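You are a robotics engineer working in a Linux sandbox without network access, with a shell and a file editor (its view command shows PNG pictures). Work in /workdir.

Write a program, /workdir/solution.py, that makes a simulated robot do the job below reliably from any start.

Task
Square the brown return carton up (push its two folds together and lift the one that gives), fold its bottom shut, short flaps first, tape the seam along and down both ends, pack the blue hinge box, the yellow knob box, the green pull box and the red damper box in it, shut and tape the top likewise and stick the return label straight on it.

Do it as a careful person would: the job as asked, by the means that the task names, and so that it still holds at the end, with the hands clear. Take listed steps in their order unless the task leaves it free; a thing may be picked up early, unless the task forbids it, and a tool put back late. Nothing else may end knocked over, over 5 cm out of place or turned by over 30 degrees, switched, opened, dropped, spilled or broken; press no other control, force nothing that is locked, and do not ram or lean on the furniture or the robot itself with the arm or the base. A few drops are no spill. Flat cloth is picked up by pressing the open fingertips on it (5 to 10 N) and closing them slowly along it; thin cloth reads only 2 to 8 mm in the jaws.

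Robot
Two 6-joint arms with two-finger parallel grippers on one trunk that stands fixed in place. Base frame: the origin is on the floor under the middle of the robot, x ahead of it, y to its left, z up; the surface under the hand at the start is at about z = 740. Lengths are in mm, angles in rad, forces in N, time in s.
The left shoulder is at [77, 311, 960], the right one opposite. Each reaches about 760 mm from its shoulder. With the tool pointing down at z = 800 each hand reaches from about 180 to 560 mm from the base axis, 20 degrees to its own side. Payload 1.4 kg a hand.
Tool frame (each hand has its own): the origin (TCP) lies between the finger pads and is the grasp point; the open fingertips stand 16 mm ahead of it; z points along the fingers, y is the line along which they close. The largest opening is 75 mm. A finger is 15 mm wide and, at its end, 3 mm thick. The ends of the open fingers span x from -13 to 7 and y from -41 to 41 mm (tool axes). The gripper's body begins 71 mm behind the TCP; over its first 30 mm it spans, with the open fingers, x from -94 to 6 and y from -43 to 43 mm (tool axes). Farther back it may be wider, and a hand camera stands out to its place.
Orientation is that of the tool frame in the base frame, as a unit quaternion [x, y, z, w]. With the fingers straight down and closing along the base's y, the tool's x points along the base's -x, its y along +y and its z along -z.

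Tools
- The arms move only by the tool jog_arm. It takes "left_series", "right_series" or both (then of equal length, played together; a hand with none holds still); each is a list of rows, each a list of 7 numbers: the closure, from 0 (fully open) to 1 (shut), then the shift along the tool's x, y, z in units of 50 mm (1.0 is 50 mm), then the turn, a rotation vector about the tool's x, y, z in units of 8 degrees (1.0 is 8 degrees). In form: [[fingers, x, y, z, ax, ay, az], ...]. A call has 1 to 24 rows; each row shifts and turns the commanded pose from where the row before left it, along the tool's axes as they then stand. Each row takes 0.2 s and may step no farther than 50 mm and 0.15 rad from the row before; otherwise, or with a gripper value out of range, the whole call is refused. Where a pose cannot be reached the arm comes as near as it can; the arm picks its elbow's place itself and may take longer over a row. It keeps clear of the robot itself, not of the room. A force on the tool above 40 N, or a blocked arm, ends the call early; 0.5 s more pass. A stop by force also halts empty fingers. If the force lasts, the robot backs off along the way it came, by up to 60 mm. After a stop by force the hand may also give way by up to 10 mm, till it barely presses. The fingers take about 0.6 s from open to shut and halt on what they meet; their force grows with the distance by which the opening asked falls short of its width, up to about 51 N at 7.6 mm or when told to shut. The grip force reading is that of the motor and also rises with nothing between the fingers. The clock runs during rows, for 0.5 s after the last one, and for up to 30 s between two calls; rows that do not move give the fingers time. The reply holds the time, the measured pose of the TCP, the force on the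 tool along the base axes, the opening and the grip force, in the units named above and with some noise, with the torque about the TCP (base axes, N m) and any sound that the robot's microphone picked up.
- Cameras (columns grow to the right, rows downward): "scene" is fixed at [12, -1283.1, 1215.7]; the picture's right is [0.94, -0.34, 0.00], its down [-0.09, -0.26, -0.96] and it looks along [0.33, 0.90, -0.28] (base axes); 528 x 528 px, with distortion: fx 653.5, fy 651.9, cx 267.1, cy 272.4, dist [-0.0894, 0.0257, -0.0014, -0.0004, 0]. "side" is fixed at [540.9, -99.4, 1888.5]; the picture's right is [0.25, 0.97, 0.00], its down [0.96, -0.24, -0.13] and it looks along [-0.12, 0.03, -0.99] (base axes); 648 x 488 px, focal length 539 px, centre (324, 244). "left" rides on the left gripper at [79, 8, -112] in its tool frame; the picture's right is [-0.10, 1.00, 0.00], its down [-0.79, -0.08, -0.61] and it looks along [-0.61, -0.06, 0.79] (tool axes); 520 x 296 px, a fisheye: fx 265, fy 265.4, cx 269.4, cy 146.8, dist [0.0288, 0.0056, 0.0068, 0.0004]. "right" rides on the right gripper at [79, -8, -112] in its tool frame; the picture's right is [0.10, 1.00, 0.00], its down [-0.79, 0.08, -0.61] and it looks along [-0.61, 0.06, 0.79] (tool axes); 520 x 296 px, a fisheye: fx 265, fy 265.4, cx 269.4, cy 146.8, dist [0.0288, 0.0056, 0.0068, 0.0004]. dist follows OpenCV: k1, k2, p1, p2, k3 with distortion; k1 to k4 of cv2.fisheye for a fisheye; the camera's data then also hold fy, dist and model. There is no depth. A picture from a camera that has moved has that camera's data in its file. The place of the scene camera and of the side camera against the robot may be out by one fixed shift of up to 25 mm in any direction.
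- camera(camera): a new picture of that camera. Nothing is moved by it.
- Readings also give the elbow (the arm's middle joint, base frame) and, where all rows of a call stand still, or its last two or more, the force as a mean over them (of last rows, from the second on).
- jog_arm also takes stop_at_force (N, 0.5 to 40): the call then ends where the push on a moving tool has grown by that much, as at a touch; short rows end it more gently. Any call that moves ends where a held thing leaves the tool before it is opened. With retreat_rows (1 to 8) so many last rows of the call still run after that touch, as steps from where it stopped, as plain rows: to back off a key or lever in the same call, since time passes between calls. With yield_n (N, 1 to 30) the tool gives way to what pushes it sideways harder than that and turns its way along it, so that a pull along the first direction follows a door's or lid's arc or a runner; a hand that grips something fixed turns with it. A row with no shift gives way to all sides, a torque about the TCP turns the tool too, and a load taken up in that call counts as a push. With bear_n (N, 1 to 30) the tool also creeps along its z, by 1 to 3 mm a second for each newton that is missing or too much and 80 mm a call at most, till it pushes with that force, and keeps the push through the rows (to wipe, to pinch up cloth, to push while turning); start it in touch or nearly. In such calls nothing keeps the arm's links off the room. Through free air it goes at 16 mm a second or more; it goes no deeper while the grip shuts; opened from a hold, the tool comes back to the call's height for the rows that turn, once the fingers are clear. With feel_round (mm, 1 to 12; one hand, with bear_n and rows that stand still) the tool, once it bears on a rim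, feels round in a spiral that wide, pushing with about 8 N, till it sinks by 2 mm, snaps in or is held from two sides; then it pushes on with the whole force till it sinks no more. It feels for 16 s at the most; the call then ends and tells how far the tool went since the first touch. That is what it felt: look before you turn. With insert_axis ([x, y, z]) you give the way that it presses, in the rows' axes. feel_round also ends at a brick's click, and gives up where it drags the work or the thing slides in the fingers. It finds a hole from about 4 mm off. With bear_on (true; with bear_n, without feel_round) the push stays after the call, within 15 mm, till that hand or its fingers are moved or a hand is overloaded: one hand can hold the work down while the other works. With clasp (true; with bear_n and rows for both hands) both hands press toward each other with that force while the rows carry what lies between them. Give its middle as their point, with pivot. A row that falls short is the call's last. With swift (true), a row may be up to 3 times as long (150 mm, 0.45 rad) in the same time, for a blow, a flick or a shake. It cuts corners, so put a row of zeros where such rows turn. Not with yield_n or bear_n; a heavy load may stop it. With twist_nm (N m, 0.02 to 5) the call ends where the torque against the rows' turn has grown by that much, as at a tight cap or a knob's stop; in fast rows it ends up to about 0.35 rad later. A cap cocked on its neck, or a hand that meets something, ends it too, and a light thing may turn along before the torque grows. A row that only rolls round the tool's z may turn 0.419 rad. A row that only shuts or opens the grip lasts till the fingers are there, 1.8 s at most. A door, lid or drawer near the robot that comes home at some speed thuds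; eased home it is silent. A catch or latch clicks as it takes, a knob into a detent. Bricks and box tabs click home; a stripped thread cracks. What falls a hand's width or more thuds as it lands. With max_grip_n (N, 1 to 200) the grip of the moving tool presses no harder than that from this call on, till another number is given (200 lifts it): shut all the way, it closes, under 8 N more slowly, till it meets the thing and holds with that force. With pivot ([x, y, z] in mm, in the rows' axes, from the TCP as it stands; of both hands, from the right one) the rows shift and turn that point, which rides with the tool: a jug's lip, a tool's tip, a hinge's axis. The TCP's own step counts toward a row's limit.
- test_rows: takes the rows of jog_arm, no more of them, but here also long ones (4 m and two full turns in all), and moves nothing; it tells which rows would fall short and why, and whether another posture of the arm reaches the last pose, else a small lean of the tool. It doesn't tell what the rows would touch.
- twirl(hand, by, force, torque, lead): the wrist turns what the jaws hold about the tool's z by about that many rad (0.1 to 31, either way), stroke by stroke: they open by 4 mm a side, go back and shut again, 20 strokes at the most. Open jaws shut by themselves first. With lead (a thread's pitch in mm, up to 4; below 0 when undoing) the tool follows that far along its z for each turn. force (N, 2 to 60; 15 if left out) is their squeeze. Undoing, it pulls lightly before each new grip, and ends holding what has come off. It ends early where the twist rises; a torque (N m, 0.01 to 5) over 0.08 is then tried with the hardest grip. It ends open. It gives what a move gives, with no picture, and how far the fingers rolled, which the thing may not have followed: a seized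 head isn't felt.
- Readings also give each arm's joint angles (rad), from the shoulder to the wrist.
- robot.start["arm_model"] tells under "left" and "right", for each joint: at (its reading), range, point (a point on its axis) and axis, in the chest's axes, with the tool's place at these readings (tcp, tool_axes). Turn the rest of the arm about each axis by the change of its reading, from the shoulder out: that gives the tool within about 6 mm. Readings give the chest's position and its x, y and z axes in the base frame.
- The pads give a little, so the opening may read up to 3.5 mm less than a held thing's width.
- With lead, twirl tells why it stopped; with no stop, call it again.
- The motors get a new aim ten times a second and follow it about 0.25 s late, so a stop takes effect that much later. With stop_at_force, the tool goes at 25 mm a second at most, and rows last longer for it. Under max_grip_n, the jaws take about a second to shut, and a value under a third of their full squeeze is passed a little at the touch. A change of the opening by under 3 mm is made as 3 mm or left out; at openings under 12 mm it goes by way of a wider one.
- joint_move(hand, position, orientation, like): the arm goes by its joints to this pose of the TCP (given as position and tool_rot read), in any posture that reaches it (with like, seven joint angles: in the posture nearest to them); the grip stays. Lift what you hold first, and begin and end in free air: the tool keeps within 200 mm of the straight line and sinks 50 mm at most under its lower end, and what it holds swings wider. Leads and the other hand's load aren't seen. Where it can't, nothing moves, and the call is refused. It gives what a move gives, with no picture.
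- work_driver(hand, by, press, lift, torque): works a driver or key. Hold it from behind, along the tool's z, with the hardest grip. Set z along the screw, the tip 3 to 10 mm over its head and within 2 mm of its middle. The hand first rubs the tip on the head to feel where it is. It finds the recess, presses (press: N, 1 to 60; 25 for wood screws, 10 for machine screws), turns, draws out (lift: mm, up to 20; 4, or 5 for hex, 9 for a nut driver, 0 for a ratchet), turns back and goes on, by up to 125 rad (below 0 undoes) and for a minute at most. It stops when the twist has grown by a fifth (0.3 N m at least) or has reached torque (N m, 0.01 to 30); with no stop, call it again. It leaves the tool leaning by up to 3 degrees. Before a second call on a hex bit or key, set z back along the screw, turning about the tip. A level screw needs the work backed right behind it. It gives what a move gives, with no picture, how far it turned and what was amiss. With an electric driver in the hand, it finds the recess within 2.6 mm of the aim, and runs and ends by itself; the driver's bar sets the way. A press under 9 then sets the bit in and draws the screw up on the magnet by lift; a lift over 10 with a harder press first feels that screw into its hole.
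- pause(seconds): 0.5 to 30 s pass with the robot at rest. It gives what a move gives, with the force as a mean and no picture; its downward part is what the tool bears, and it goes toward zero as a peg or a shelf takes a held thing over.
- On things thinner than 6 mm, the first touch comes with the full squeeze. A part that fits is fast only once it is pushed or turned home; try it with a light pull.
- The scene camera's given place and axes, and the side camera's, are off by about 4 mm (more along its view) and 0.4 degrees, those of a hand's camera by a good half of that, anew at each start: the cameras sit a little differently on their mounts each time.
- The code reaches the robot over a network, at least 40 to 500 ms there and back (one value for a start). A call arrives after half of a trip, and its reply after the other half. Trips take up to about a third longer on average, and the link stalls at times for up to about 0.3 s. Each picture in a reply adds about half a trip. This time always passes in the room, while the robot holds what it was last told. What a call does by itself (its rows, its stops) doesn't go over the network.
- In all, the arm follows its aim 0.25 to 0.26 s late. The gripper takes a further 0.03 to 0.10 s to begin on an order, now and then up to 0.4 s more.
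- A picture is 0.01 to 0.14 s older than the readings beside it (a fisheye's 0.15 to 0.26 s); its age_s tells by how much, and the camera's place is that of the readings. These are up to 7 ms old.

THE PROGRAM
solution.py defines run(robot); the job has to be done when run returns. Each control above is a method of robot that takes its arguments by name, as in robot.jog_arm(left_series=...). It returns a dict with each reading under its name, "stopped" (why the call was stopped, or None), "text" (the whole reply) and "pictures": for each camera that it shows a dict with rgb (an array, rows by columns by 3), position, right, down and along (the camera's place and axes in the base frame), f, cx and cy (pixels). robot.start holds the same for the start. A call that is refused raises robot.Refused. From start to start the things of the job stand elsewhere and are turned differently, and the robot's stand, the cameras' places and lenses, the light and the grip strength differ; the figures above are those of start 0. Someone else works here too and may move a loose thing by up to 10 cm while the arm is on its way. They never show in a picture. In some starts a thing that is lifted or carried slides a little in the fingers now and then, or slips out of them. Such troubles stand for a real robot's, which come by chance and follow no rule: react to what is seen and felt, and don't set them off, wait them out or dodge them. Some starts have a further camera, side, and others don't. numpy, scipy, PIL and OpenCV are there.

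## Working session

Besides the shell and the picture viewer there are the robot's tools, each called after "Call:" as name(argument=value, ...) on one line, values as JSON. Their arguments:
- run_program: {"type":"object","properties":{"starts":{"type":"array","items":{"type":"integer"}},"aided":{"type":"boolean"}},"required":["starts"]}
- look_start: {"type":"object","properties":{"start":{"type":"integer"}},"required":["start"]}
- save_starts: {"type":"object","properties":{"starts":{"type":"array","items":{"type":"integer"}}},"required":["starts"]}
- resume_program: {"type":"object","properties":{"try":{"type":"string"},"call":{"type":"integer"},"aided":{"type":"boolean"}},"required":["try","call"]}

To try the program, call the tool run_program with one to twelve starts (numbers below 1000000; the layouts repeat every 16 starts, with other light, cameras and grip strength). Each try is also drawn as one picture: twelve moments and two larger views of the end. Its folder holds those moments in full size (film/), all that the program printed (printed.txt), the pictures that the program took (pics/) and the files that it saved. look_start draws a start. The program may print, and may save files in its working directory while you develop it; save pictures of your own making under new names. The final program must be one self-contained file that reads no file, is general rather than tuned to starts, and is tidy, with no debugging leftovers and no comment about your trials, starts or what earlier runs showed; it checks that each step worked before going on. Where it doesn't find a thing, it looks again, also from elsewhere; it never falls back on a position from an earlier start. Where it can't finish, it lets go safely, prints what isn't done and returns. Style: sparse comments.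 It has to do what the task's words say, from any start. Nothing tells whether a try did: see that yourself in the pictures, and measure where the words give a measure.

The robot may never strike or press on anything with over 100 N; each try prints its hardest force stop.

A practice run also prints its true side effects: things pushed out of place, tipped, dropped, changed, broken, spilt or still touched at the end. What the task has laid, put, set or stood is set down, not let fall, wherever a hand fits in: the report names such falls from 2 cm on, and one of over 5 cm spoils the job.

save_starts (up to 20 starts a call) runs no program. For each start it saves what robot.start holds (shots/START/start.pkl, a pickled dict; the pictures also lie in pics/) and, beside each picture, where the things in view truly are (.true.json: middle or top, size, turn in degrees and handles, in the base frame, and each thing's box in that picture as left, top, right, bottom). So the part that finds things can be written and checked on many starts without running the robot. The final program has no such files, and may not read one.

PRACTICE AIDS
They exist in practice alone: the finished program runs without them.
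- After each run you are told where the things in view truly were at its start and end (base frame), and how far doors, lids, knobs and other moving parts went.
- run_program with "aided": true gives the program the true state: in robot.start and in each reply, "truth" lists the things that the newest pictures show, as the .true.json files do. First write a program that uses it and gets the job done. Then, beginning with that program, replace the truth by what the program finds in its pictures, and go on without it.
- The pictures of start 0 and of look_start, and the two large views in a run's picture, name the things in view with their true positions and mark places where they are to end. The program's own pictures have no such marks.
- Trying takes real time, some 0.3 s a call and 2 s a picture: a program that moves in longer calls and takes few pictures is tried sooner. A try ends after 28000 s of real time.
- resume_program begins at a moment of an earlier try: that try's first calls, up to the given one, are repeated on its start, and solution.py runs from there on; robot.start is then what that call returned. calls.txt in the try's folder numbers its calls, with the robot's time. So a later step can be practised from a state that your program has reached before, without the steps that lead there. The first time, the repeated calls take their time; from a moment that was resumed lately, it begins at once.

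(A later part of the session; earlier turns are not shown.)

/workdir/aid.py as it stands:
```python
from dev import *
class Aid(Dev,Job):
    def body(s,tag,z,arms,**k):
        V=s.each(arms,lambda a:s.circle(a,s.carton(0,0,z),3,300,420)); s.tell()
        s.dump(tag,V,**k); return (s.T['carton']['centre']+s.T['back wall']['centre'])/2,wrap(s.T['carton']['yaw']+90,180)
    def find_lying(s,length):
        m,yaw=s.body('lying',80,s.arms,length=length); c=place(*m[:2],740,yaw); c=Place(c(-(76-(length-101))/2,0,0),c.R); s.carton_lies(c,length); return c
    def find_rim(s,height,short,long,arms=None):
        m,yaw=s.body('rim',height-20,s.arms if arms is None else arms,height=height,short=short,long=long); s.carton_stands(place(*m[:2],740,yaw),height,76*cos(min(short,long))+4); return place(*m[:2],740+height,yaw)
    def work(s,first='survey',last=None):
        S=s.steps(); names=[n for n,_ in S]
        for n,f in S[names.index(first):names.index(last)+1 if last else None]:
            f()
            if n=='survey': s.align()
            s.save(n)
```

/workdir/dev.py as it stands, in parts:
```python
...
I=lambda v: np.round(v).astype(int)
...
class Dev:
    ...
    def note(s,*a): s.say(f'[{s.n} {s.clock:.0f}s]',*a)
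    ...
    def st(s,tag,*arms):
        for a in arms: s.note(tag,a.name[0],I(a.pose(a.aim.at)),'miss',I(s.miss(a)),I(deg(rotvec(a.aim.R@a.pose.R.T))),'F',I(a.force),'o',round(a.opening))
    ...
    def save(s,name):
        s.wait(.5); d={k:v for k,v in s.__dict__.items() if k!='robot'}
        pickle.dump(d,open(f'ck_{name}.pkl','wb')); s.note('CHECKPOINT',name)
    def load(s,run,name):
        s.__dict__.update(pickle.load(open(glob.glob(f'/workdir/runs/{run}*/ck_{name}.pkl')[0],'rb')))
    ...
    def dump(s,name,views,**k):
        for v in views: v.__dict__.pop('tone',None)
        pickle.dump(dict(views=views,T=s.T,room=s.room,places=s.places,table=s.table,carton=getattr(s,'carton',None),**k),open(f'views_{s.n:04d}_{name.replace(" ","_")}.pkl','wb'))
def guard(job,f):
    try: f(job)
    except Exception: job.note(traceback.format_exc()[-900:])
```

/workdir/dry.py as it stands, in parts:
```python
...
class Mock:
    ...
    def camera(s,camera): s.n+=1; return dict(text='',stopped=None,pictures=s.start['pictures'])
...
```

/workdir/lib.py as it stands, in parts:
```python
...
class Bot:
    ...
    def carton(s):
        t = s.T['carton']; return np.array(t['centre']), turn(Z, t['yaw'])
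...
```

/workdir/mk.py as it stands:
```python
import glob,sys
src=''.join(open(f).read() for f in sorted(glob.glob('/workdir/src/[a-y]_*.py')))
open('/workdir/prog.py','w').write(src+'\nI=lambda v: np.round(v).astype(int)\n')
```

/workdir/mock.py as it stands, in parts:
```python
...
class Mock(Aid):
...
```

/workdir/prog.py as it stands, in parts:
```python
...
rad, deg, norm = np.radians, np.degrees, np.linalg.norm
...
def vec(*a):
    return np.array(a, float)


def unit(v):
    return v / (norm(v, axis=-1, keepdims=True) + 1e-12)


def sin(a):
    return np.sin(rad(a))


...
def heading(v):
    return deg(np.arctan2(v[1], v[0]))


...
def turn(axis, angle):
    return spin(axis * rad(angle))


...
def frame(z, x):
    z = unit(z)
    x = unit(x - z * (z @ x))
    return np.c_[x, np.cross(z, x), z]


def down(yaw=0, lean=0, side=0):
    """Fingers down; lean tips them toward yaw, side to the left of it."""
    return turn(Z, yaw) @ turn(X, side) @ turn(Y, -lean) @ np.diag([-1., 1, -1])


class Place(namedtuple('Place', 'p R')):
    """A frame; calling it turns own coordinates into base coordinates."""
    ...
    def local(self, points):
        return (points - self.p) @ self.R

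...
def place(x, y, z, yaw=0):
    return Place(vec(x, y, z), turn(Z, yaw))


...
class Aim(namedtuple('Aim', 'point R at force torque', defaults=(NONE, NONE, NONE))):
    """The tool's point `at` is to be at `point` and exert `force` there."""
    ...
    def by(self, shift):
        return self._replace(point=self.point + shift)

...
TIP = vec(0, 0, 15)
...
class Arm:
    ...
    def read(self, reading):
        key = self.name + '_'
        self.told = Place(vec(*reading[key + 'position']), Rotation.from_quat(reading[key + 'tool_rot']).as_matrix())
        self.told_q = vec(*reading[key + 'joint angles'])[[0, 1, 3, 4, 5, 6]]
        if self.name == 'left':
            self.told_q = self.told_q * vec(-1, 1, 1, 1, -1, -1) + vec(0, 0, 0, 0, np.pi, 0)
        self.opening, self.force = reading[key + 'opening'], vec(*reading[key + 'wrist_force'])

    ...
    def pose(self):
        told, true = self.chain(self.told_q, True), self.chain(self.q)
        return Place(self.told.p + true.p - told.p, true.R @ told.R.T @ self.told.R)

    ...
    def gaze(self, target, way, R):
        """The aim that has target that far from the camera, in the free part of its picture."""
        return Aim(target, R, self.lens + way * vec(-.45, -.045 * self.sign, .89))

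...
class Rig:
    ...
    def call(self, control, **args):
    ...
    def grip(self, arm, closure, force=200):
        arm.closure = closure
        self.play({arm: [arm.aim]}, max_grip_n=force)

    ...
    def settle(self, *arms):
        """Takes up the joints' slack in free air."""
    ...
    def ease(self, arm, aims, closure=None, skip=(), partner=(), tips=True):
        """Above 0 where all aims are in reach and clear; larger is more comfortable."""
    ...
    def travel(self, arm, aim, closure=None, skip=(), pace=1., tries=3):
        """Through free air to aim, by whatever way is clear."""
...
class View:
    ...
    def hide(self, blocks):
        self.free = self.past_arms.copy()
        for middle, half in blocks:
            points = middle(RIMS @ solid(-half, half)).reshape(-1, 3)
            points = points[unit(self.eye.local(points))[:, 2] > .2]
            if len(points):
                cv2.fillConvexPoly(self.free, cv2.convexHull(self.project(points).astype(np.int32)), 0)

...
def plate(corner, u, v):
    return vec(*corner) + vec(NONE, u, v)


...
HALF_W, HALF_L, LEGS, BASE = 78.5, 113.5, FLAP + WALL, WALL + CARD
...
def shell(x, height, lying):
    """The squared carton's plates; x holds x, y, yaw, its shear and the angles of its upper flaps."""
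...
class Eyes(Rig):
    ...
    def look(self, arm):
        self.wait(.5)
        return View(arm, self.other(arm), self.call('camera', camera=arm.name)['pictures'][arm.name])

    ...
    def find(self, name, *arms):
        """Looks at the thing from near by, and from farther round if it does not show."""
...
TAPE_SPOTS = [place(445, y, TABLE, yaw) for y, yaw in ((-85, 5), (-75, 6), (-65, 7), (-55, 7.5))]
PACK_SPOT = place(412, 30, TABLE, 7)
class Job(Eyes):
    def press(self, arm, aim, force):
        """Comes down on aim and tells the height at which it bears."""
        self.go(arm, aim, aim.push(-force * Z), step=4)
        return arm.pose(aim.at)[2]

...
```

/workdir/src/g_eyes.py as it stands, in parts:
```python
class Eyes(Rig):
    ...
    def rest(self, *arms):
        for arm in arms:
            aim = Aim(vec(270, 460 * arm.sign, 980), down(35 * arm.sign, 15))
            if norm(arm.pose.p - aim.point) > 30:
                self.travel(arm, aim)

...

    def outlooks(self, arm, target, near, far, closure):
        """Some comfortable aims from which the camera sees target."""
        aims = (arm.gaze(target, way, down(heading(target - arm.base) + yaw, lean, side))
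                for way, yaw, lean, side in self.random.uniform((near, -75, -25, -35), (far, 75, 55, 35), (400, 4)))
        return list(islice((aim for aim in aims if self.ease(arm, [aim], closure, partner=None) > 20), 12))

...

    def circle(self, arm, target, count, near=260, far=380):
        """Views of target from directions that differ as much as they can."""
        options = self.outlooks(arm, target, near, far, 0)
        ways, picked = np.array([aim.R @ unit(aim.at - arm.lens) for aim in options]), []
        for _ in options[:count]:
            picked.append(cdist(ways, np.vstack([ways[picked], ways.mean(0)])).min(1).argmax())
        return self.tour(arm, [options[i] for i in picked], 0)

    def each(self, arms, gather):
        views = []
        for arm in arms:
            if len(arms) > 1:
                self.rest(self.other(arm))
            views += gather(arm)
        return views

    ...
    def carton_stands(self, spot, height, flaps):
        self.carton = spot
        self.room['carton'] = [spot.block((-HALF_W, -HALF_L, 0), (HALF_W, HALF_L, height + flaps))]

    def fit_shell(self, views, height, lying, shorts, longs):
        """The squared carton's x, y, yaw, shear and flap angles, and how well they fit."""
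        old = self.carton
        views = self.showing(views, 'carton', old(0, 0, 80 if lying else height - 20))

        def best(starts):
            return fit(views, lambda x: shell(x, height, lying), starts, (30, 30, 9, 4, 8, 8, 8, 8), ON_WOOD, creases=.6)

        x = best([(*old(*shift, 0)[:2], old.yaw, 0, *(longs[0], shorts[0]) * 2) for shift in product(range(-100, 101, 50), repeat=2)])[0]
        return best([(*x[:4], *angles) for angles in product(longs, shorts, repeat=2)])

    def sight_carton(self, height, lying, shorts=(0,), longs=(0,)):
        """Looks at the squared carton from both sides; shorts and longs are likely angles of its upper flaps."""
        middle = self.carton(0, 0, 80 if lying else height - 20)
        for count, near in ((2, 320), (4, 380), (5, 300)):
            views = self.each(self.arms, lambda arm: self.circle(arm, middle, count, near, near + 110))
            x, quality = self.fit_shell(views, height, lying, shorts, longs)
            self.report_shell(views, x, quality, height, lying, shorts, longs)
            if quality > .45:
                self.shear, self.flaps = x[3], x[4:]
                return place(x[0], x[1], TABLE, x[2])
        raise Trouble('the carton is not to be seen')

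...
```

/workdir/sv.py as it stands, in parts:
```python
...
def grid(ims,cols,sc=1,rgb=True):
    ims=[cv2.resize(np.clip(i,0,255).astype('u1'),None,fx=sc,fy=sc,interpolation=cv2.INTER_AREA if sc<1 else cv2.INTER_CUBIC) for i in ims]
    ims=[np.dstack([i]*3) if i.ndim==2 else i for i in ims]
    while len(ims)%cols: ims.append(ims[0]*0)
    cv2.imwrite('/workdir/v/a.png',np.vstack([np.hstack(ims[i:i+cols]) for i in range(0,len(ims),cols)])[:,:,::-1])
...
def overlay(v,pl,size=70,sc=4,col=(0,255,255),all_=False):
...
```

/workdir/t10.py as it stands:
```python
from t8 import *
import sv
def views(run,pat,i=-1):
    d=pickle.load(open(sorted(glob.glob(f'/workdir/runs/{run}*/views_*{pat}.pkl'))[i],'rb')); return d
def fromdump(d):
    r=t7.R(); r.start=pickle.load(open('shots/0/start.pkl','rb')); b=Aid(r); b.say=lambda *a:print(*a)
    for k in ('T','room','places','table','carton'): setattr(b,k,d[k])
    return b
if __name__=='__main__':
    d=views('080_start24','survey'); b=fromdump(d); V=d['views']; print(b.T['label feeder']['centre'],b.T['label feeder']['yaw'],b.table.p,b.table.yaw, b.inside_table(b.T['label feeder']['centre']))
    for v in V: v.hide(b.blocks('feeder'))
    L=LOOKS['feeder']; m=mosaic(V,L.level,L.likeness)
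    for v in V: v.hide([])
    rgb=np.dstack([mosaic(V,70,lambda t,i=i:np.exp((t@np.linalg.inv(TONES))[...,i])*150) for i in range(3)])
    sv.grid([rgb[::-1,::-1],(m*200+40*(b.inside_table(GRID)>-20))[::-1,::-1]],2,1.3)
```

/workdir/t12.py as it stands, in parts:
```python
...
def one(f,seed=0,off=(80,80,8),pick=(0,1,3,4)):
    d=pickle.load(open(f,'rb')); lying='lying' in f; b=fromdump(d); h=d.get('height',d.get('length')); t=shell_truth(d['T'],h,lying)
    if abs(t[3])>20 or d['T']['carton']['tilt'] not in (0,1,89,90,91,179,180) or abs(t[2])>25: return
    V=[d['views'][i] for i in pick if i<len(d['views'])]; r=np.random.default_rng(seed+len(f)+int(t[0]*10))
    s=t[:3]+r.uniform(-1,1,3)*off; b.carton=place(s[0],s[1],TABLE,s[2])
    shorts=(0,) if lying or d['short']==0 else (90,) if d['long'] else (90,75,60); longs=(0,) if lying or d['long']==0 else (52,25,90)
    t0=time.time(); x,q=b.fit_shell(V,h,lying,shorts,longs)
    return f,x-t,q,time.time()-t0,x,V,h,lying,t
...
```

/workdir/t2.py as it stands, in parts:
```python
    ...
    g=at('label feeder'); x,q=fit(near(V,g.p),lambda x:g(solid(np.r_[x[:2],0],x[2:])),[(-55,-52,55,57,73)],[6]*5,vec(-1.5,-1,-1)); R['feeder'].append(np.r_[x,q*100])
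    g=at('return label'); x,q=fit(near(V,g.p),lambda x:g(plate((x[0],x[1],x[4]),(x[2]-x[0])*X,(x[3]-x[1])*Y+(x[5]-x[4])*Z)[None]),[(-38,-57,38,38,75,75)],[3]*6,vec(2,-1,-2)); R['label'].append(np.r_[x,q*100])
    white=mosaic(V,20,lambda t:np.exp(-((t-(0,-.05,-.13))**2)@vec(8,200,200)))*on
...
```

```bash
cd /workdir && rm -f v/a.png; cat > t13.py <<'E'
from t12 import *
ims=[]
for f in ('runs/084_start30/views_0497_rim.pkl','runs/084_start30/views_0328_rim.pkl'):
    r=one(f,pick=range(6)); f,e,q,_,x,V,h,lying,t=r; print(I(x),I(t),q)
    for v in V: ims.append(sv.overlay(v,shell(t,h,lying),(260,220),1))
sv.grid(ims,6,1)
E
python3 t13.py
```

```text
[448 -90   8   0  94  89  33  89] [443 -90   7   0  90  94  91  95] 0.5198467956352846
[446 -87   7   2  55  90  52  90] [441 -88   7   0  53  94  54  94] 0.5998364575037555
```

View /workdir/v/a.png

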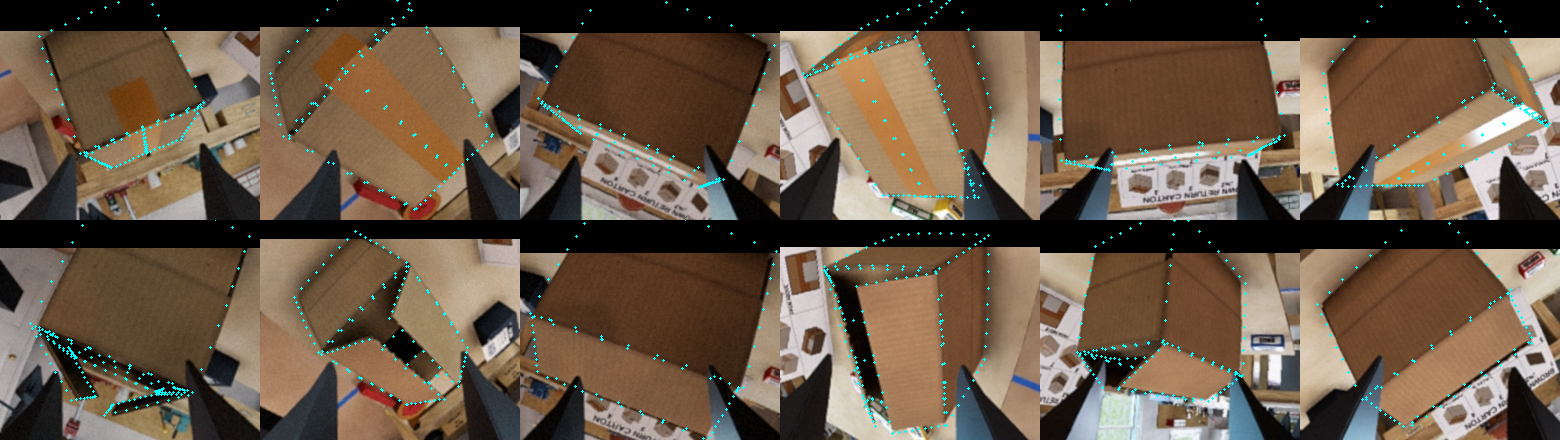

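```bash
cd /workdir && python3 - <<'E'
p='src/g_eyes.py'; s=open(p).read()
s=s.replace('''    def outlooks(self, arm, target, near, far, closure):
        """Some comfortable aims from which the camera sees target."""''','''    def outlooks(self, arm, target, near, far, closure, steep=0):
        """Some comfortable aims from which the camera sees target, looking down at least so steeply."""''')
s=s.replace('''        return list(islice((aim for aim in aims if self.ease(arm, [aim], closure, partner=None) > 20), 12))''',
'''        aims = (aim for aim in aims if -aim.R[2] @ unit(aim.at - arm.lens) > sin(steep))
        return list(islice((aim for aim in aims if self.ease(arm, [aim], closure, partner=None) > 20), 12))''')
s=s.replace("def circle(self, arm, target, count, near=260, far=380):","def circle(self, arm, target, count, near=260, far=380, steep=0):")
s=s.replace("options = self.outlooks(arm, target, near, far, 0)","options = self.outlooks(arm, target, near, far, 0, steep)")
s=s.replace('''        middle = self.carton(0, 0, 80 if lying else height - 20)
        for count, near in ((2, 320), (4, 380), (5, 300)):
            views = self.each(self.arms, lambda arm: self.circle(arm, middle, count, near, near + 110))''','''        middle = self.carton(0, 0, 80 if lying else height - 40)
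        for count, near, steep in ((3, 370, 40), (4, 400, 30), (5, 320, 20)):
            views = self.each(self.arms, lambda arm: self.circle(arm, middle, count, near, near + 110, steep))''')
s=s.replace("old(0, 0, 80 if lying else height - 20))","old(0, 0, 80 if lying else height - 40))")
open(p,'w').write(s)
E
python3 mk.py; cat > t14.py <<'E'
from mock import *
m=Mock(14)
for h,spot in ((LEGS,TAPE_SPOTS[0]),(BASE,TAPE_SPOTS[0]),(BASE,PACK_SPOT)):
    m.carton_stands(spot,h,80)
    for arm in m.arms:
        m.rest(*m.arms); o=m.outlooks(arm,spot(0,0,h-40),370,480,0,40)
        w=np.array([-a.R@unit(a.at-arm.lens) for a in o]); print(h,arm.name,len(o),[(int(heading(v)%360),int(deg(np.arcsin(v[2])))) for v in w])
def tool(slant,pitch,flip): return turn(Z,90+slant)@turn(Y,pitch)@frame(X,flip*Y)
for lay in range(16):
    m=Mock(lay); f=m.places['feeder']; L=Place(f(0,-26,75),f.R); del m.room['gun'],m.room['carton']; m.carton_stands(TAPE_SPOTS[0],BASE,4); out=[]
    for flip in (1,-1):
        row=''
        for slant in range(-80,81,20):
            c=[]
            for pitch in (0,20):
                a=Aim(L(0,-57+17,0),L.R@tool(slant,pitch,flip),TIP); c.append(m.ease(m.right,[a,a.by(L.R@vec(0,-40,0)),a.by(L.R@vec(0,-30,40))],.7,['feeder'],tips=False))
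            row+=' '+''.join('#' if e>10 else '+' if e>0 else '.' for e in c)
        out.append(row)
    print(lay,I(L.p[:2]),int(L.yaw),' |'.join(out))
top=Place(TAPE_SPOTS[0](0,0,BASE+4),TAPE_SPOTS[0].R)
for x in (-34,34):
  for rot in (0,180):
    L=Place(top(x,0,8),top.R@turn(Z,rot)); out=[]
    for flip in (1,-1):
        row=''
        for slant in range(-80,81,20):
            c=[]
            for pitch in (0,20,35):
                a=Aim(L(0,-57+17,0),L.R@tool(slant,pitch,flip),TIP); c.append(m.ease(m.right,[a,a.by(L.R@vec(0,-40,0)),a.by(L.R@vec(0,0,60))],1,['carton','feeder'],tips=False))
            row+=' '+''.join('#' if e>10 else '+' if e>0 else '.' for e in c)
        out.append(row)
    print(x,rot,' |'.join(out))
E
python3 t14.py
```

```text
177 left 12 [(107, 40), (108, 52), (134, 43), (175, 45), (143, 49), (138, 45), (160, 40), (163, 48), (118, 41), (109, 47), (149, 43), (91, 45)]
177 right 12 [(198, 43), (255, 43), (219, 41), (242, 52), (228, 55), (190, 45), (249, 47), (229, 54), (182, 45), (251, 49), (245, 43), (197, 41)]
104.5 left 12 [(161, 50), (110, 41), (160, 45), (122, 41), (80, 45), (154, 48), (125, 49), (141, 47), (84, 44), (139, 48), (135, 48), (125, 45)]
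104.5 right 12 [(166, 40), (225, 41), (194, 46), (224, 55), (187, 52), (254, 40), (215, 55), (262, 43), (168, 45), (200, 40), (216, 49), (234, 55)]
104.5 left 12 [(169, 41), (113, 52), (127, 61), (124, 47), (137, 52), (150, 52), (168, 42), (133, 59), (109, 43), (141, 51), (107, 48), (163, 40)]
104.5 right 12 [(226, 55), (211, 51), (230, 47), (245, 47), (194, 40), (250, 42), (226, 52), (228, 56), (229, 49), (255, 46), (251, 52), (209, 57)]
0 [ 460 -537] -77  .. .. .+ .# .# .# .. .. .. | .# .. .. .+ .. .. .. .. ..
1 [ 575 -394] -61  .+ .# .# .# +# .# .. .. .. | .# .# .# .# .. .. .. .. ..
2 [ 701 -364] -102  .. .. .. .+ .# +# ## ## .. | .. .. .. .. +# .# +# #. ..
3 [ 563 -303] -89  .. .. .. .. .. .# .# .# .. | .. .. .. .. .+ .+ .+ .. ..
4 [ 421 -324] -80  .. .. .. .. .. .+ .# .# .. | .. .. .# .. .. .. .. .. ..
5 [ 412 -406] -74  .. .. .. .. .+ .+ .# .. .. | .# .. .. .. .. .. .. .. ..
6 [ 467 -347] -71  .. .. .. .. .# .# .# .. .. | .. .+ .. .. .. .. .. .. ..
7 [ 495 -412] -108  .. .. .. .. .. .+ .# .# .# | .. .. .. .# .. .. .+ .. ..
8 [ 475 -445] -99  .. .. .. .. .. .# .# .# .. | .# .# .# .. .. .+ .. .. ..
9 [ 443 -319] -108  .. .. .. .. .. .. .+ .# .# | .. .. .. .. .. .. .. .. ..
10 [ 452 -494] -77  .+ .. .. .# .# .# .. .. .. | .# .+ .. .. .. .. .. .. ..
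11 [ 493 -346] -61  .. .. .. .# .# .# .# .. .. | .. .# .. .. .. .. .. .. ..
12 [ 535 -404] -89  .. .. .. .. .# .# .# .# .. | .. .+ .# .. .. .# .. .. ..
13 [ 535 -436] -65  .# .+ .# .# .# .# .. .. .. | .# .# .+ .# .. .. .. .. ..
14 [ 673 -432] -88  .. .+ .# .# .# ## ## .. .. | .. ## +# .# .# .# #. .. ..
15 [ 508 -357] -90  .. .. .. .. .. .# .# .# .. | .. .. .. .. .. .. .. .. ..
-34 0  .+# .## .## .## .## ... ... ... ... | .## .+# .+. ... ... ... ... ... ...
-34 180  ... ... ... ... ... ... ... ... ... | ... ... ... ... ... ... ... .## .##
34 0  .## .## .## +## .## ... ... ... ... | .## .## .+. ... ... ... ... ... ...
34 180  ... ... ... ... ... ... ... ... .+. | ... ... ... ... ... ... ... .## .##
```

```bash
cd /workdir && cat > t14.py <<'E'
from mock import *
def tool(slant,pitch,flip): return turn(Z,90+slant)@turn(Y,pitch)@frame(X,flip*Y)
S=range(-20,51,10); P=(10,20,25,30,35,40)
for lay in range(16):
    m=Mock(lay); f=m.places['feeder']; L=Place(f(0,-26,75),f.R); del m.room['gun'],m.room['carton']; m.carton_stands(TAPE_SPOTS[0],BASE,4); out=[]
    row=''
    for slant in S:
        c=[]
        for pitch in P:
            a=Aim(L(0,-57+17,0),L.R@tool(slant,pitch,1),TIP); c.append(m.ease(m.right,[a,a.by(L.R@vec(0,-30,0)),a.by(L.R@vec(0,-15,30))],.7,['feeder'],tips=False))
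        row+=' '+''.join('#' if e>10 else '+' if e>0 else '.' for e in c)
    print('%2d'%lay,I(L.p[:2]),'%4d'%L.yaw,row)
for spot in (TAPE_SPOTS[0],place(430,30,TABLE,0),place(430,-60,TABLE,-20),place(430,30,TABLE,-20),place(430,30,TABLE,-40)):
    L=Place(spot(-34,0,BASE+12),spot.R); row=''
    for slant in S:
        c=[]
        for pitch in P:
            a=Aim(L(0,-57+17,0),L.R@tool(slant,pitch,1),TIP); c.append(m.ease(m.right,[a,a.by(L.R@vec(0,-40,0)),a.by(L.R@vec(0,0,60))],1,['carton','feeder'],tips=False))
        row+=' '+''.join('#' if e>10 else '+' if e>0 else '.' for e in c)
    print('  ',I(spot.p[:2]),'%4d'%spot.yaw,row)
E
python3 t14.py
```

```text
 0 [ 460 -537]  -77  .##### ###### ###### +##### +##### .##### ....+# ......
 1 [ 575 -394]  -61  ###### ###### ###### ###### +##### .##### ...... ......
 2 [ 701 -364] -102  ###### ###### ###### ###### ###### ###### ###### ######
 3 [ 563 -303]  -89  ...+## ...+## ..+### .##### .##### ###### ###### ######
 4 [ 421 -324]  -80  ...... .....+ ..++## .+#### .##### ###### +##### ######
 5 [ 412 -406]  -74  ...### .+#### .##### +##### +##### +##### .##### ..####
 6 [ 467 -347]  -71  ..#### .##### .##### ###### ###### +##### ###### .#####
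 7 [ 495 -412] -108  ..#### ..#### ..#### ..#### .##### .##### ###### ######
 8 [ 475 -445]  -99  ..+### ..+### ..#### .##### .##### ###### ###### +#####
 9 [ 443 -319] -108  ...... ...... .....+ .....+ ....+# ..+### .+#### .#####
10 [ 452 -494]  -77  .##### ###### ###### +##### +##### +##### ..+### .....+
11 [ 493 -346]  -61  .##### .##### ###### ###### ###### ###### .##### ...+##
12 [ 535 -404]  -89  ..#### .+#### .##### .##### ###### ###### +##### +#####
13 [ 535 -436]  -65  +##### ###### ###### ###### +##### .##### ...... ......
14 [ 673 -432]  -88  ###### ###### ###### ###### ###### ###### #####. ......
15 [ 508 -357]  -90  ...### ..+### ..#### .+#### .##### ###### ###### +#####
   [445 -85]    5  +##### +##### +##### .+#### .....+ ...... ...... ......
   [430  30]    0  ###### ###### ###### +##### +##### ..+### ...... ......
   [430 -60]  -19  .##### .##### ###### ###### +##### +##### .##### ....+#
   [430  30]  -19  .##### .##### +##### ###### ###### +##### +##### .+####
   [430  30]  -40  .##### .##### .##### .##### +##### ###### ###### ######
```

```bash
cd /workdir && cat > solution.py <<'E'
import sys; sys.path.insert(0,'/workdir')
from aid import *
def lab(b,tag):
    b.keep=True; b.call('camera',camera='scene'); b.keep=False
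    t=b.T.get('return label'); b.note(tag,I(t['centre']),I(t['size']),t['yaw'],t['tilt'],I(t['foot_top_z']),'F',I(b.right.force),'o',b.right.opening,'tip',I(b.right.pose(TIP)))
def main(b):
    b.load('083_start30','survey'); left,right=b.arms
    f=b.find('feeder',right); end=Place(f(0,-83,75),f.R)
    a=Aim(end(0,17,1),end.R@turn(Z,90)@turn(Y,25)@frame(X,Y),TIP)
    b.travel(right,a.by(end.R@vec(0,-50,0)),.6); b.settle(right); b.dump('l0',[b.look(right)])
    b.go(right,a,step=10); b.settle(right); b.st('at',right); b.dump('l1',[b.look(right)]); lab(b,'at')
    b.grip(right,1); lab(b,'shut'); b.dump('l2',[b.look(right)])
    for y,z in ((-10,5),(-30,15),(-60,30),(-100,50)):
        b.go(right,a.by(end.R@vec(0,y,z)),step=6); b.st('peel',right); lab(b,'peel')
    b.dump('l3',[b.look(right)])
    del b.room['gun']
    h=Aim(vec(420,-120,930),turn(Z,90)@turn(Y,25)@frame(X,Y),TIP)
    b.travel(right,h,pace=.6); lab(b,'carried')
    b.dump('l4',b.circle(left,h.point+vec(0,40,-20),4,230,300)+[b.look(right)])
    b.save('label')
def run(robot): guard(Aid(robot),main)
E
grep -n CHECKPOINT runs/083_start30/log.txt | head -2
```

```text
2:[113 217s] CHECKPOINT survey
7:[142 266s] CHECKPOINT parked
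```

Call:
resume_program(try="083_start30", call=113, aided=true)

```text
start 30: the program ran to its end; ended at 295 s after 54 calls; force stops 0; side effects: rc label is still touched; picture: runs/085_start30/film.png
truly, at the start (base frame, mm): brown return carton middle [460.0, 101.0, 742.0], turned -102.0 degrees; blue hinge box middle [371.0, 365.0, 759.0], turned -2.0 degrees; brown return carton inside top [416.0, 110.0, 818.0], turned -102.0 degrees; yellow knob box middle [491.0, 294.0, 759.0], turned 118.0 degrees; green pull box middle [617.0, 329.0, 755.0], turned -30.0 degrees; red damper box middle [679.0, 219.0, 754.0], turned 100.0 degrees; return label middle [680.0, -436.0, 815.0], turned -89.0 degrees; brown return carton back bottom flap middle [342.0, -27.0, 751.0], turned to 0.0 degrees (shut 90.0, open 0.0); brown return carton left bottom flap middle [384.0, 153.0, 748.0], turned to 0.0 degrees (shut 90.0, open 0.0); brown return carton back wall middle [429.0, -45.0, 751.0], turned to 178.0 degrees (shut 90.0, open 0.0); brown return carton front bottom flap middle [373.0, 120.0, 742.0], turned to 0.0 degrees (shut 90.0, open 0.0); brown return carton left wall middle [467.0, 136.0, 748.0], turned to 2.0 degrees (shut 90.0, open 0.0); brown return carton back top flap middle [516.0, -64.0, 751.0], turned to 0.0 degrees (shut 90.0, open 0.0); brown return carton left top flap middle [550.0, 118.0, 748.0], turned to 0.0 degrees (shut 90.0, open 0.0); brown return carton front top flap middle [547.0, 83.0, 742.0], turned to 0.0 degrees (shut 90.0, open 0.0); red tape gun middle [517.0, -265.0, 769.0], turned 4.0 degrees
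truly, at the end (base frame, mm): brown return carton middle [460.0, 101.0, 742.0], turned -102.0 degrees; blue hinge box middle [371.0, 365.0, 759.0], turned -2.0 degrees; brown return carton inside top [416.0, 110.0, 818.0], turned -102.0 degrees; yellow knob box middle [491.0, 294.0, 759.0], turned 118.0 degrees; green pull box middle [617.0, 329.0, 755.0], turned -30.0 degrees; red damper box middle [679.0, 219.0, 754.0], turned 100.0 degrees; return label middle [439.0, -94.0, 903.0], turned -3.0 degrees; brown return carton right wall middle [422.0, -80.0, 744.0], turned to 2.0 degrees (shut 90.0, open 0.0); brown return carton back wall middle [429.0, -45.0, 751.0], turned to 178.0 degrees (shut 90.0, open 0.0); brown return carton right top flap middle [505.0, -97.0, 744.0], turned to -0.0 degrees (shut 90.0, open 0.0); brown return carton back top flap middle [516.0, -64.0, 751.0], turned to 0.0 degrees (shut 90.0, open 0.0); brown return carton right bottom flap middle [339.0, -62.0, 744.0], turned to -0.0 degrees (shut 90.0, open 0.0); brown return carton back bottom flap middle [342.0, -27.0, 751.0], turned to 0.0 degrees (shut 90.0, open 0.0); red tape gun middle [517.0, -265.0, 769.0], turned 4.0 degrees; brown return carton front top flap middle [547.0, 83.0, 742.0], turned to 0.0 degrees (shut 90.0, open 0.0); brown return carton front bottom flap middle [373.0, 120.0, 742.0], turned to 0.0 degrees (shut 90.0, open 0.0)
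truly, parts that move: brown return carton back bottom flap turns from 90 (shut) to 0 (open) degrees: 0 at the start, 0 to 0 on the way, 0 at the end; brown return carton left bottom flap turns from 90 (shut) to 0 (open) degrees: 0 at the start, 0 to 0 on the way, 0 at the end; brown return carton back wall turns from 90 (shut) to 0 (open) degrees: 178 at the start, 178 to 178 on the way, 178 at the end; brown return carton front bottom flap turns from 90 (shut) to 0 (open) degrees: 0 at the start, 0 to 0 on the way, 0 at the end; brown return carton left wall turns from 90 (shut) to 0 (open) degrees: 2 at the start, 2 to 2 on the way, 2 at the end; brown return carton back top flap turns from 90 (shut) to 0 (open) degrees: 0 at the start, 0 to 0 on the way, 0 at the end; brown return carton left top flap turns from 90 (shut) to 0 (open) degrees: 0 at the start, 0 to 0 on the way, 0 at the end; brown return carton front top flap turns from 90 (shut) to 0 (open) degrees: 0 at the start, 0 to 0 on the way, 0 at the end
```

```bash
cd /workdir && ./lb L; rm -f v/a.png; cat > t13.py <<'E'
from t10 import *
ims=[v.rgb[::-1,::-1] for k in ('l0','l1','l2','l3','l4') for v in views(sys.argv[1],k)['views']]
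sv.grid(ims,3,1)
E
python3 t13.py 085
```

```text
== 085_start30
[125 236s] found feeder [700 -430 -89] err [4 2 0] q70
[133 247s] at r [633 -432 814] miss [1 0 2] [0 0 0] F [0 0 0] o 30
[136 249s] at [670 -432 815] [76 114 0] -88.8 0 [814 816] F [0 -1 1] o 29.8 tip [633 -432 814]
[138 251s] shut [672 -433 822] [76 114 0] -88.8 0 [815 830] F [-1 -1 2] o 0.2 tip [634 -431 824]
[141 255s] peel r [626 -431 825] miss [-2 -1 -4] [0 2 -1] F [2 0 0] o 0
[142 255s] peel [663 -431 823] [76 114 0] -88.8 0 [815 830] F [2 0 0] o 0.2 tip [626 -431 825]
[143 257s] peel r [603 -432 827] miss [1 -1 4] [0 0 0] F [4 -1 -2] o 0
[144 257s] peel [641 -433 824] [76 114 0] -89.8 2 [815 832] F [4 -1 -2] o 0.2 tip [603 -432 827]
[145 260s] peel r [572 -432 841] miss [2 -1 5] [-1 0 0] F [1 0 -1] o 0
[146 260s] peel [609 -433 830] [76 114 0] -89.8 15 [815 846] F [1 0 -1] o 0.2 tip [572 -432 841]
[147 263s] peel r [533 -433 863] miss [1 -1 3] [0 0 0] F [2 -1 -1] o 0
[148 263s] peel [562 -435 835] [76 114 0] -89.8 38 [802 868] F [2 -1 -1] o 0.2 tip [533 -433 863]
[152 271s] carried [428 -92 902] [76 114 0] -2.8 39 [868 935] F [-1 1 0] o 0.2 tip [418 -119 929]
```

View /workdir/v/a.png

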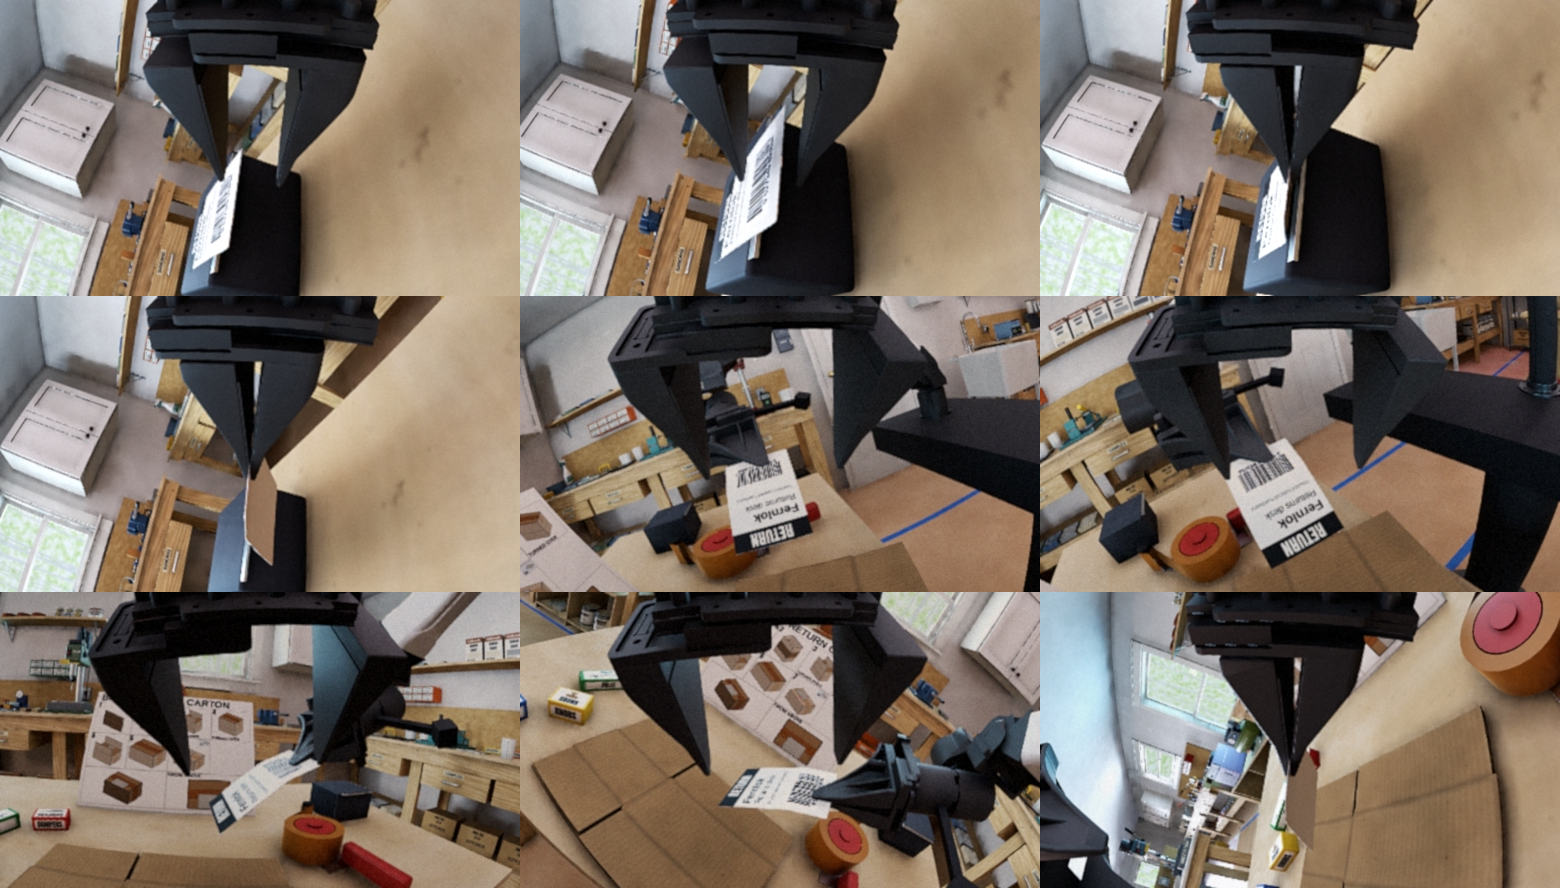

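```bash
cd /workdir && cat > solution.py <<'E'
import sys; sys.path.insert(0,'/workdir')
from aid import *
def lab(b,tag):
    b.keep=True; b.call('camera',camera='scene'); b.keep=False
    t=b.T.get('return label'); b.note(tag,I(b.S.local(t['centre'])),round(t['yaw']-b.S.yaw,1),t['tilt'],I(np.array(t['foot_top_z'])-b.S.p[2]),'F',I(b.right.force),'o',b.right.opening,'tip',I(b.S.local(b.right.pose(TIP))))
def main(b):
    b.load('085_start30','label'); left,right=b.arms
    c=b.T['back wall']; b.S=S=place(*c['centre'][:2],752.5,-12+b.W.yaw)
    def hold(y,z,p): return Aim(S(0,y,z),S.R@turn(Z,90)@turn(Y,p)@frame(X,Y),TIP)
    b.rest(left); b.travel(right,hold(-25,90,33),pace=.6); b.settle(right); lab(b,'hover')
    v=left.gaze(S(0,0,10),210,down(-50,45)); b.travel(left,v,1,skip=['carton']); L=[b.look(left)]
    for y,z in ((-15,70),(-22,55),(-30,40),(-36,22),(-39,7)):
        b.go(right,hold(y,z,33),step=6); lab(b,'lower'); L.append(b.look(left))
    p=Aim(S(0,15,0),S.R@down(-60,25),vec(4,0,16))
    b.go(left,p.by(30*Z),step=15); b.press(left,p,6); b.st('press',left); lab(b,'pressed')
    b.grip(right,.85); lab(b,'opened'); L.append(b.look(right)); L.append(b.look(left))
    for y,z in ((-50,8),(-62,10),(-80,20)):
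        b.go(right,hold(y,z,33),step=4); b.st('out',right); lab(b,'out')
    L.append(b.look(right))
    b.go(left,p,p.by(20*Z),v); L.append(b.look(left)); lab(b,'free')
    b.dump('l5',L); b.save('label')
def run(robot): guard(Aid(robot),main)
E
grep CHECKPOINT runs/085_start30/log.txt; tail -2 runs/085_start30/calls.txt | cut -c1-100
```

```text
[167 295s] CHECKPOINT label
166 293.4 s camera
167 294.9 s pause
```

Call:
resume_program(try="085_start30", call=167, aided=true)

```text
start 30: the program ran to its end; ended at 357 s after 50 calls; force stops 0; side effects: none; picture: runs/086_start30/film.png
truly, at the start (base frame, mm): brown return carton middle [460.0, 101.0, 742.0], turned -102.0 degrees; blue hinge box middle [371.0, 365.0, 759.0], turned -2.0 degrees; brown return carton inside top [416.0, 110.0, 818.0], turned -102.0 degrees; yellow knob box middle [491.0, 294.0, 759.0], turned 118.0 degrees; green pull box middle [617.0, 329.0, 755.0], turned -30.0 degrees; red damper box middle [679.0, 219.0, 754.0], turned 100.0 degrees; return label middle [680.0, -436.0, 815.0], turned -89.0 degrees; brown return carton back bottom flap middle [342.0, -27.0, 751.0], turned to 0.0 degrees (shut 90.0, open 0.0); brown return carton left bottom flap middle [384.0, 153.0, 748.0], turned to 0.0 degrees (shut 90.0, open 0.0); brown return carton back wall middle [429.0, -45.0, 751.0], turned to 178.0 degrees (shut 90.0, open 0.0); brown return carton front bottom flap middle [373.0, 120.0, 742.0], turned to 0.0 degrees (shut 90.0, open 0.0); brown return carton left wall middle [467.0, 136.0, 748.0], turned to 2.0 degrees (shut 90.0, open 0.0); brown return carton back top flap middle [516.0, -64.0, 751.0], turned to 0.0 degrees (shut 90.0, open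 0.0); brown return carton left top flap middle [550.0, 118.0, 748.0], turned to 0.0 degrees (shut 90.0, open 0.0); brown return carton front top flap middle [547.0, 83.0, 742.0], turned to 0.0 degrees (shut 90.0, open 0.0); red tape gun middle [517.0, -265.0, 769.0], turned 4.0 degrees
truly, at the end (base frame, mm): brown return carton middle [459.0, 100.0, 742.0], turned -102.0 degrees; blue hinge box middle [371.0, 365.0, 759.0], turned -2.0 degrees; brown return carton inside top [415.0, 109.0, 818.0], turned -102.0 degrees; yellow knob box middle [491.0, 294.0, 759.0], turned 118.0 degrees; green pull box middle [617.0, 329.0, 755.0], turned -30.0 degrees; red damper box middle [679.0, 219.0, 754.0], turned 100.0 degrees; return label middle [437.0, -48.0, 753.0], turned -14.0 degrees; brown return carton right wall middle [420.0, -81.0, 744.0], turned to 2.0 degrees (shut 90.0, open 0.0); brown return carton back bottom flap middle [341.0, -28.0, 751.0], turned to 0.0 degrees (shut 90.0, open 0.0); brown return carton back wall middle [428.0, -46.0, 751.0], turned to 178.0 degrees (shut 90.0, open 0.0); brown return carton right bottom flap middle [337.0, -63.0, 745.0], turned to 0.2 degrees (shut 90.0, open 0.0); brown return carton front bottom flap middle [372.0, 119.0, 742.0], turned to 0.2 degrees (shut 90.0, open 0.0); brown return carton back top flap middle [515.0, -65.0, 751.0], turned to 0.0 degrees (shut 90.0, open 0.0); brown return carton left bottom flap middle [383.0, 152.0, 748.0], turned to 0.0 degrees (shut 90.0, open 0.0); brown return carton left wall middle [466.0, 135.0, 748.0], turned to 2.0 degrees (shut 90.0, open 0.0); red tape gun middle [517.0, -265.0, 769.0], turned 4.0 degrees
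truly, parts that move: brown return carton back bottom flap turns from 90 (shut) to 0 (open) degrees: 0 at the start, 0 to 0 on the way, 0 at the end; brown return carton left bottom flap turns from 90 (shut) to 0 (open) degrees: 0 at the start, 0 to 0 on the way, 0 at the end; brown return carton back wall turns from 90 (shut) to 0 (open) degrees: 178 at the start, 178 to 178 on the way, 178 at the end; brown return carton front bottom flap turns from 90 (shut) to 0 (open) degrees: 0 at the start, 0 to 0.2 on the way, 0.2 at the end; brown return carton left wall turns from 90 (shut) to 0 (open) degrees: 2 at the start, 2 to 2 on the way, 2 at the end; brown return carton back top flap turns from 90 (shut) to 0 (open) degrees: 0 at the start, 0 to 0 on the way, 0 at the end; brown return carton left top flap turns from 90 (shut) to 0 (open) degrees: 0 at the start, 0 to 0 on the way, 0 at the end; brown return carton front top flap turns from 90 (shut) to 0 (open) degrees: 0 at the start, 0 to 0 on the way, -0 at the end
```

```bash
cd /workdir && ./lb L; rm -f v/a.png; cat > t13.py <<'E'
from t10 import *
ims=[v.rgb[::-1,::-1][60:,110:430] for k in sys.argv[2:] for v in views(sys.argv[1],k)['views']]
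sv.grid(ims,5,1)
E
python3 t13.py 086 l5
```

```text
== 086_start30
[172 303s] hover [11 1 60] -2.0 45 [20 100] F [0 0 -1] o 0.2 tip [1 -25 90]
[177 311s] lower [12 11 40] -3.0 45 [0 80] F [0 0 0] o 0.2 tip [0 -14 71]
[181 315s] lower [9 11 32] -2.0 36 [0 66] F [1 0 2] o 0.2 tip [-1 -22 56]
[185 319s] lower [9 7 26] -2.0 26 [0 52] F [0 0 1] o 0.2 tip [-1 -30 42]
[189 324s] lower [9 3 16] -2.0 13 [0 32] F [0 1 1] o 0.2 tip [-1 -36 22]
[193 328s] lower [8 1 10] -2.0 3 [-2 20] F [-1 0 2] o 0.2 tip [-2 -39 12]
[197 335s] press l [419 -26 752] miss [2 -1 1] [0 0 0] F [-2 1 7] o 0
[198 335s] pressed [8 1 10] -2.0 2 [-2 20] F [0 -1 2] o 0.2 tip [-2 -38 11]
[200 337s] opened [8 0 6] -2.0 2 [-2 16] F [-1 0 1] o 11.3 tip [-2 -39 11]
[205 342s] out r [406 -90 760] miss [2 -1 0] [0 0 0] F [1 1 0] o 11
[206 342s] out [8 -2 2] -2.0 2 [-2 6] F [1 1 0] o 11.1 tip [-2 -50 8]
[207 345s] out r [402 -102 760] miss [3 0 2] [0 -1 0] F [1 1 0] o 11
[208 345s] out [9 -2 0] -2.0 2 [-4 2] F [1 1 0] o 11.1 tip [-3 -62 8]
[209 347s] out r [399 -120 768] miss [3 0 4] [0 -1 0] F [0 0 -1] o 11
[210 347s] out [9 -2 0] -2.0 2 [-4 2] F [0 0 -1] o 11.3 tip [-3 -81 16]
[216 354s] free [8 -1 0] -2.0 0 [0 0] F [0 1 -2] o 11.3 tip [-3 -81 16]
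```

View /workdir/v/a.png

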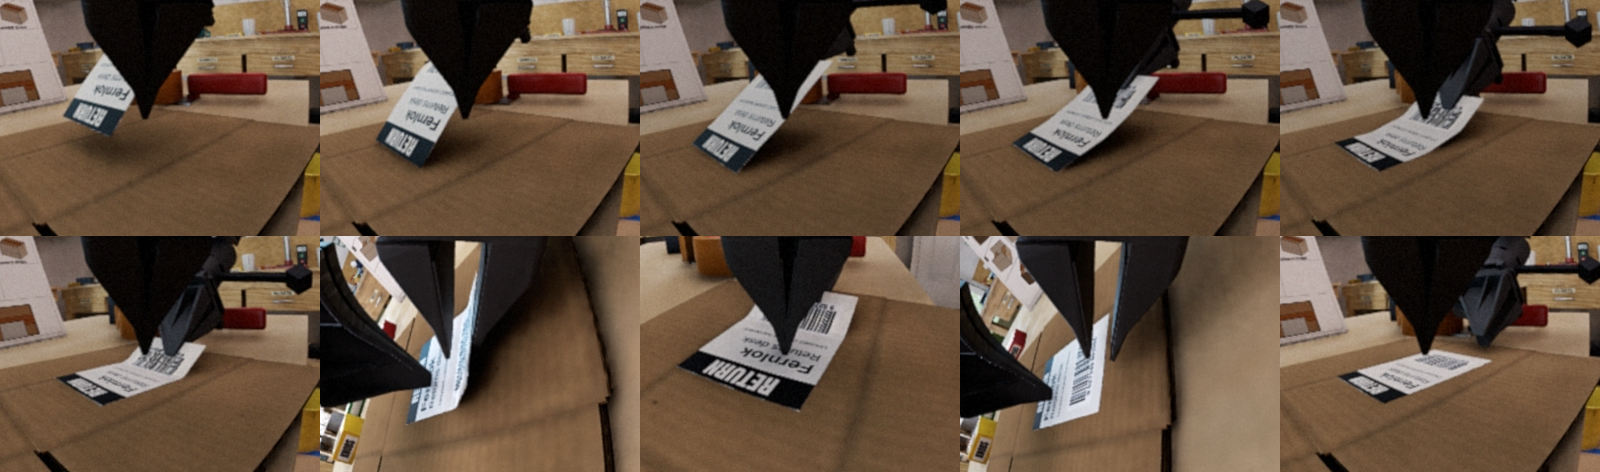

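```bash
cd /workdir
grep -h "survey \[" runs/08[03]*/log.txt | grep -o "feeder \[[^]]*\] q[0-9]*" | tr '\n' ';'; cat > t13.py <<'E'
from t10 import *
d=views('085','l4'); b=fromdump(d); V=d['views'][:4]; t=d['T']['return label']; print(I(t['centre']),t['yaw'],t['tilt'])
WH=plate((-38,-57,0),76*X,95.6*Y)[None]
for v in V: v.hide([])
def shape(x): return Place(vec(x[0],x[1],x[3]),turn(Z,x[2])@turn(X,-x[4]))(WH)
for pick in ((0,1,2,3),(0,1),(2,3),(0,2),(1,3),(0,3)):
  for c in (vec(2,-1,-2),vec(1,-2,-2)):
    x,q=fit([V[i] for i in pick],shape,[(420,-88,0,905,39)],(20,20,8,6,6),c); print(pick,x,round(q,2))
sv.grid([sv.overlay(v,shape(x),(200,200),2) for v in V],4)
d=views('085','feeder'); b=fromdump(d); V=d['views']; t=d['T']['return label']; print(t['centre'],t['yaw'])
for v in V: v.hide([])
print(fit(V,lambda x:place(x[0],x[1],815+x[3],x[2])(WH),[(674,-430,-89,0)],(10,10,6,1),vec(2,-1,-2)))
E
rm -f v/a.png; python3 t13.py
```

```text
feeder [-268  555   12] q21;feeder [1 0 1] q60;feeder [-1  0  0] q80;feeder [0 0 0] q72;feeder [4 2 1] q74;feeder [0 0 0] q72;feeder [0 0 0] q74;feeder [2 0 1] q60;feeder [-4  0 -1] q66;feeder [3 1 1] q73;[428 -91 903] -2.8 39
(0, 1, 2, 3) [430.  -88.7  -3.3 906.3  34.2] 0.7
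(0, 1, 2, 3) [430.  -88.3  -3.3 906.4  34.2] 0.54
(0, 1) [429.8 -89.5  -3.8 905.3  33.4] 0.81
(0, 1) [429.9 -89.   -3.9 905.6  33.3] 0.66
(2, 3) [432.  -88.9  -1.3 906.8  34.3] 0.64
(2, 3) [431.2 -88.7  -0.9 907.5  35. ] 0.44
(0, 2) [430.2 -89.1  -2.8 905.5  34.4] 0.72
(0, 2) [430.1 -87.8  -2.8 905.8  34.1] 0.55
(1, 3) [429.8 -88.2  -3.3 907.5  34.9] 0.68
(1, 3) [429.8 -88.2  -3.8 907.3  34.4] 0.52
(0, 3) [430.3 -88.2  -3.1 905.4  34. ] 0.7
(0, 3) [430.1 -87.4  -2.9 905.6  33.6] 0.55
[ 670.1 -432.2  815. ] -88.8
(array([ 672.3, -431.2,  -88.5,   -1. ]), np.float64(0.7435622202610543))
```

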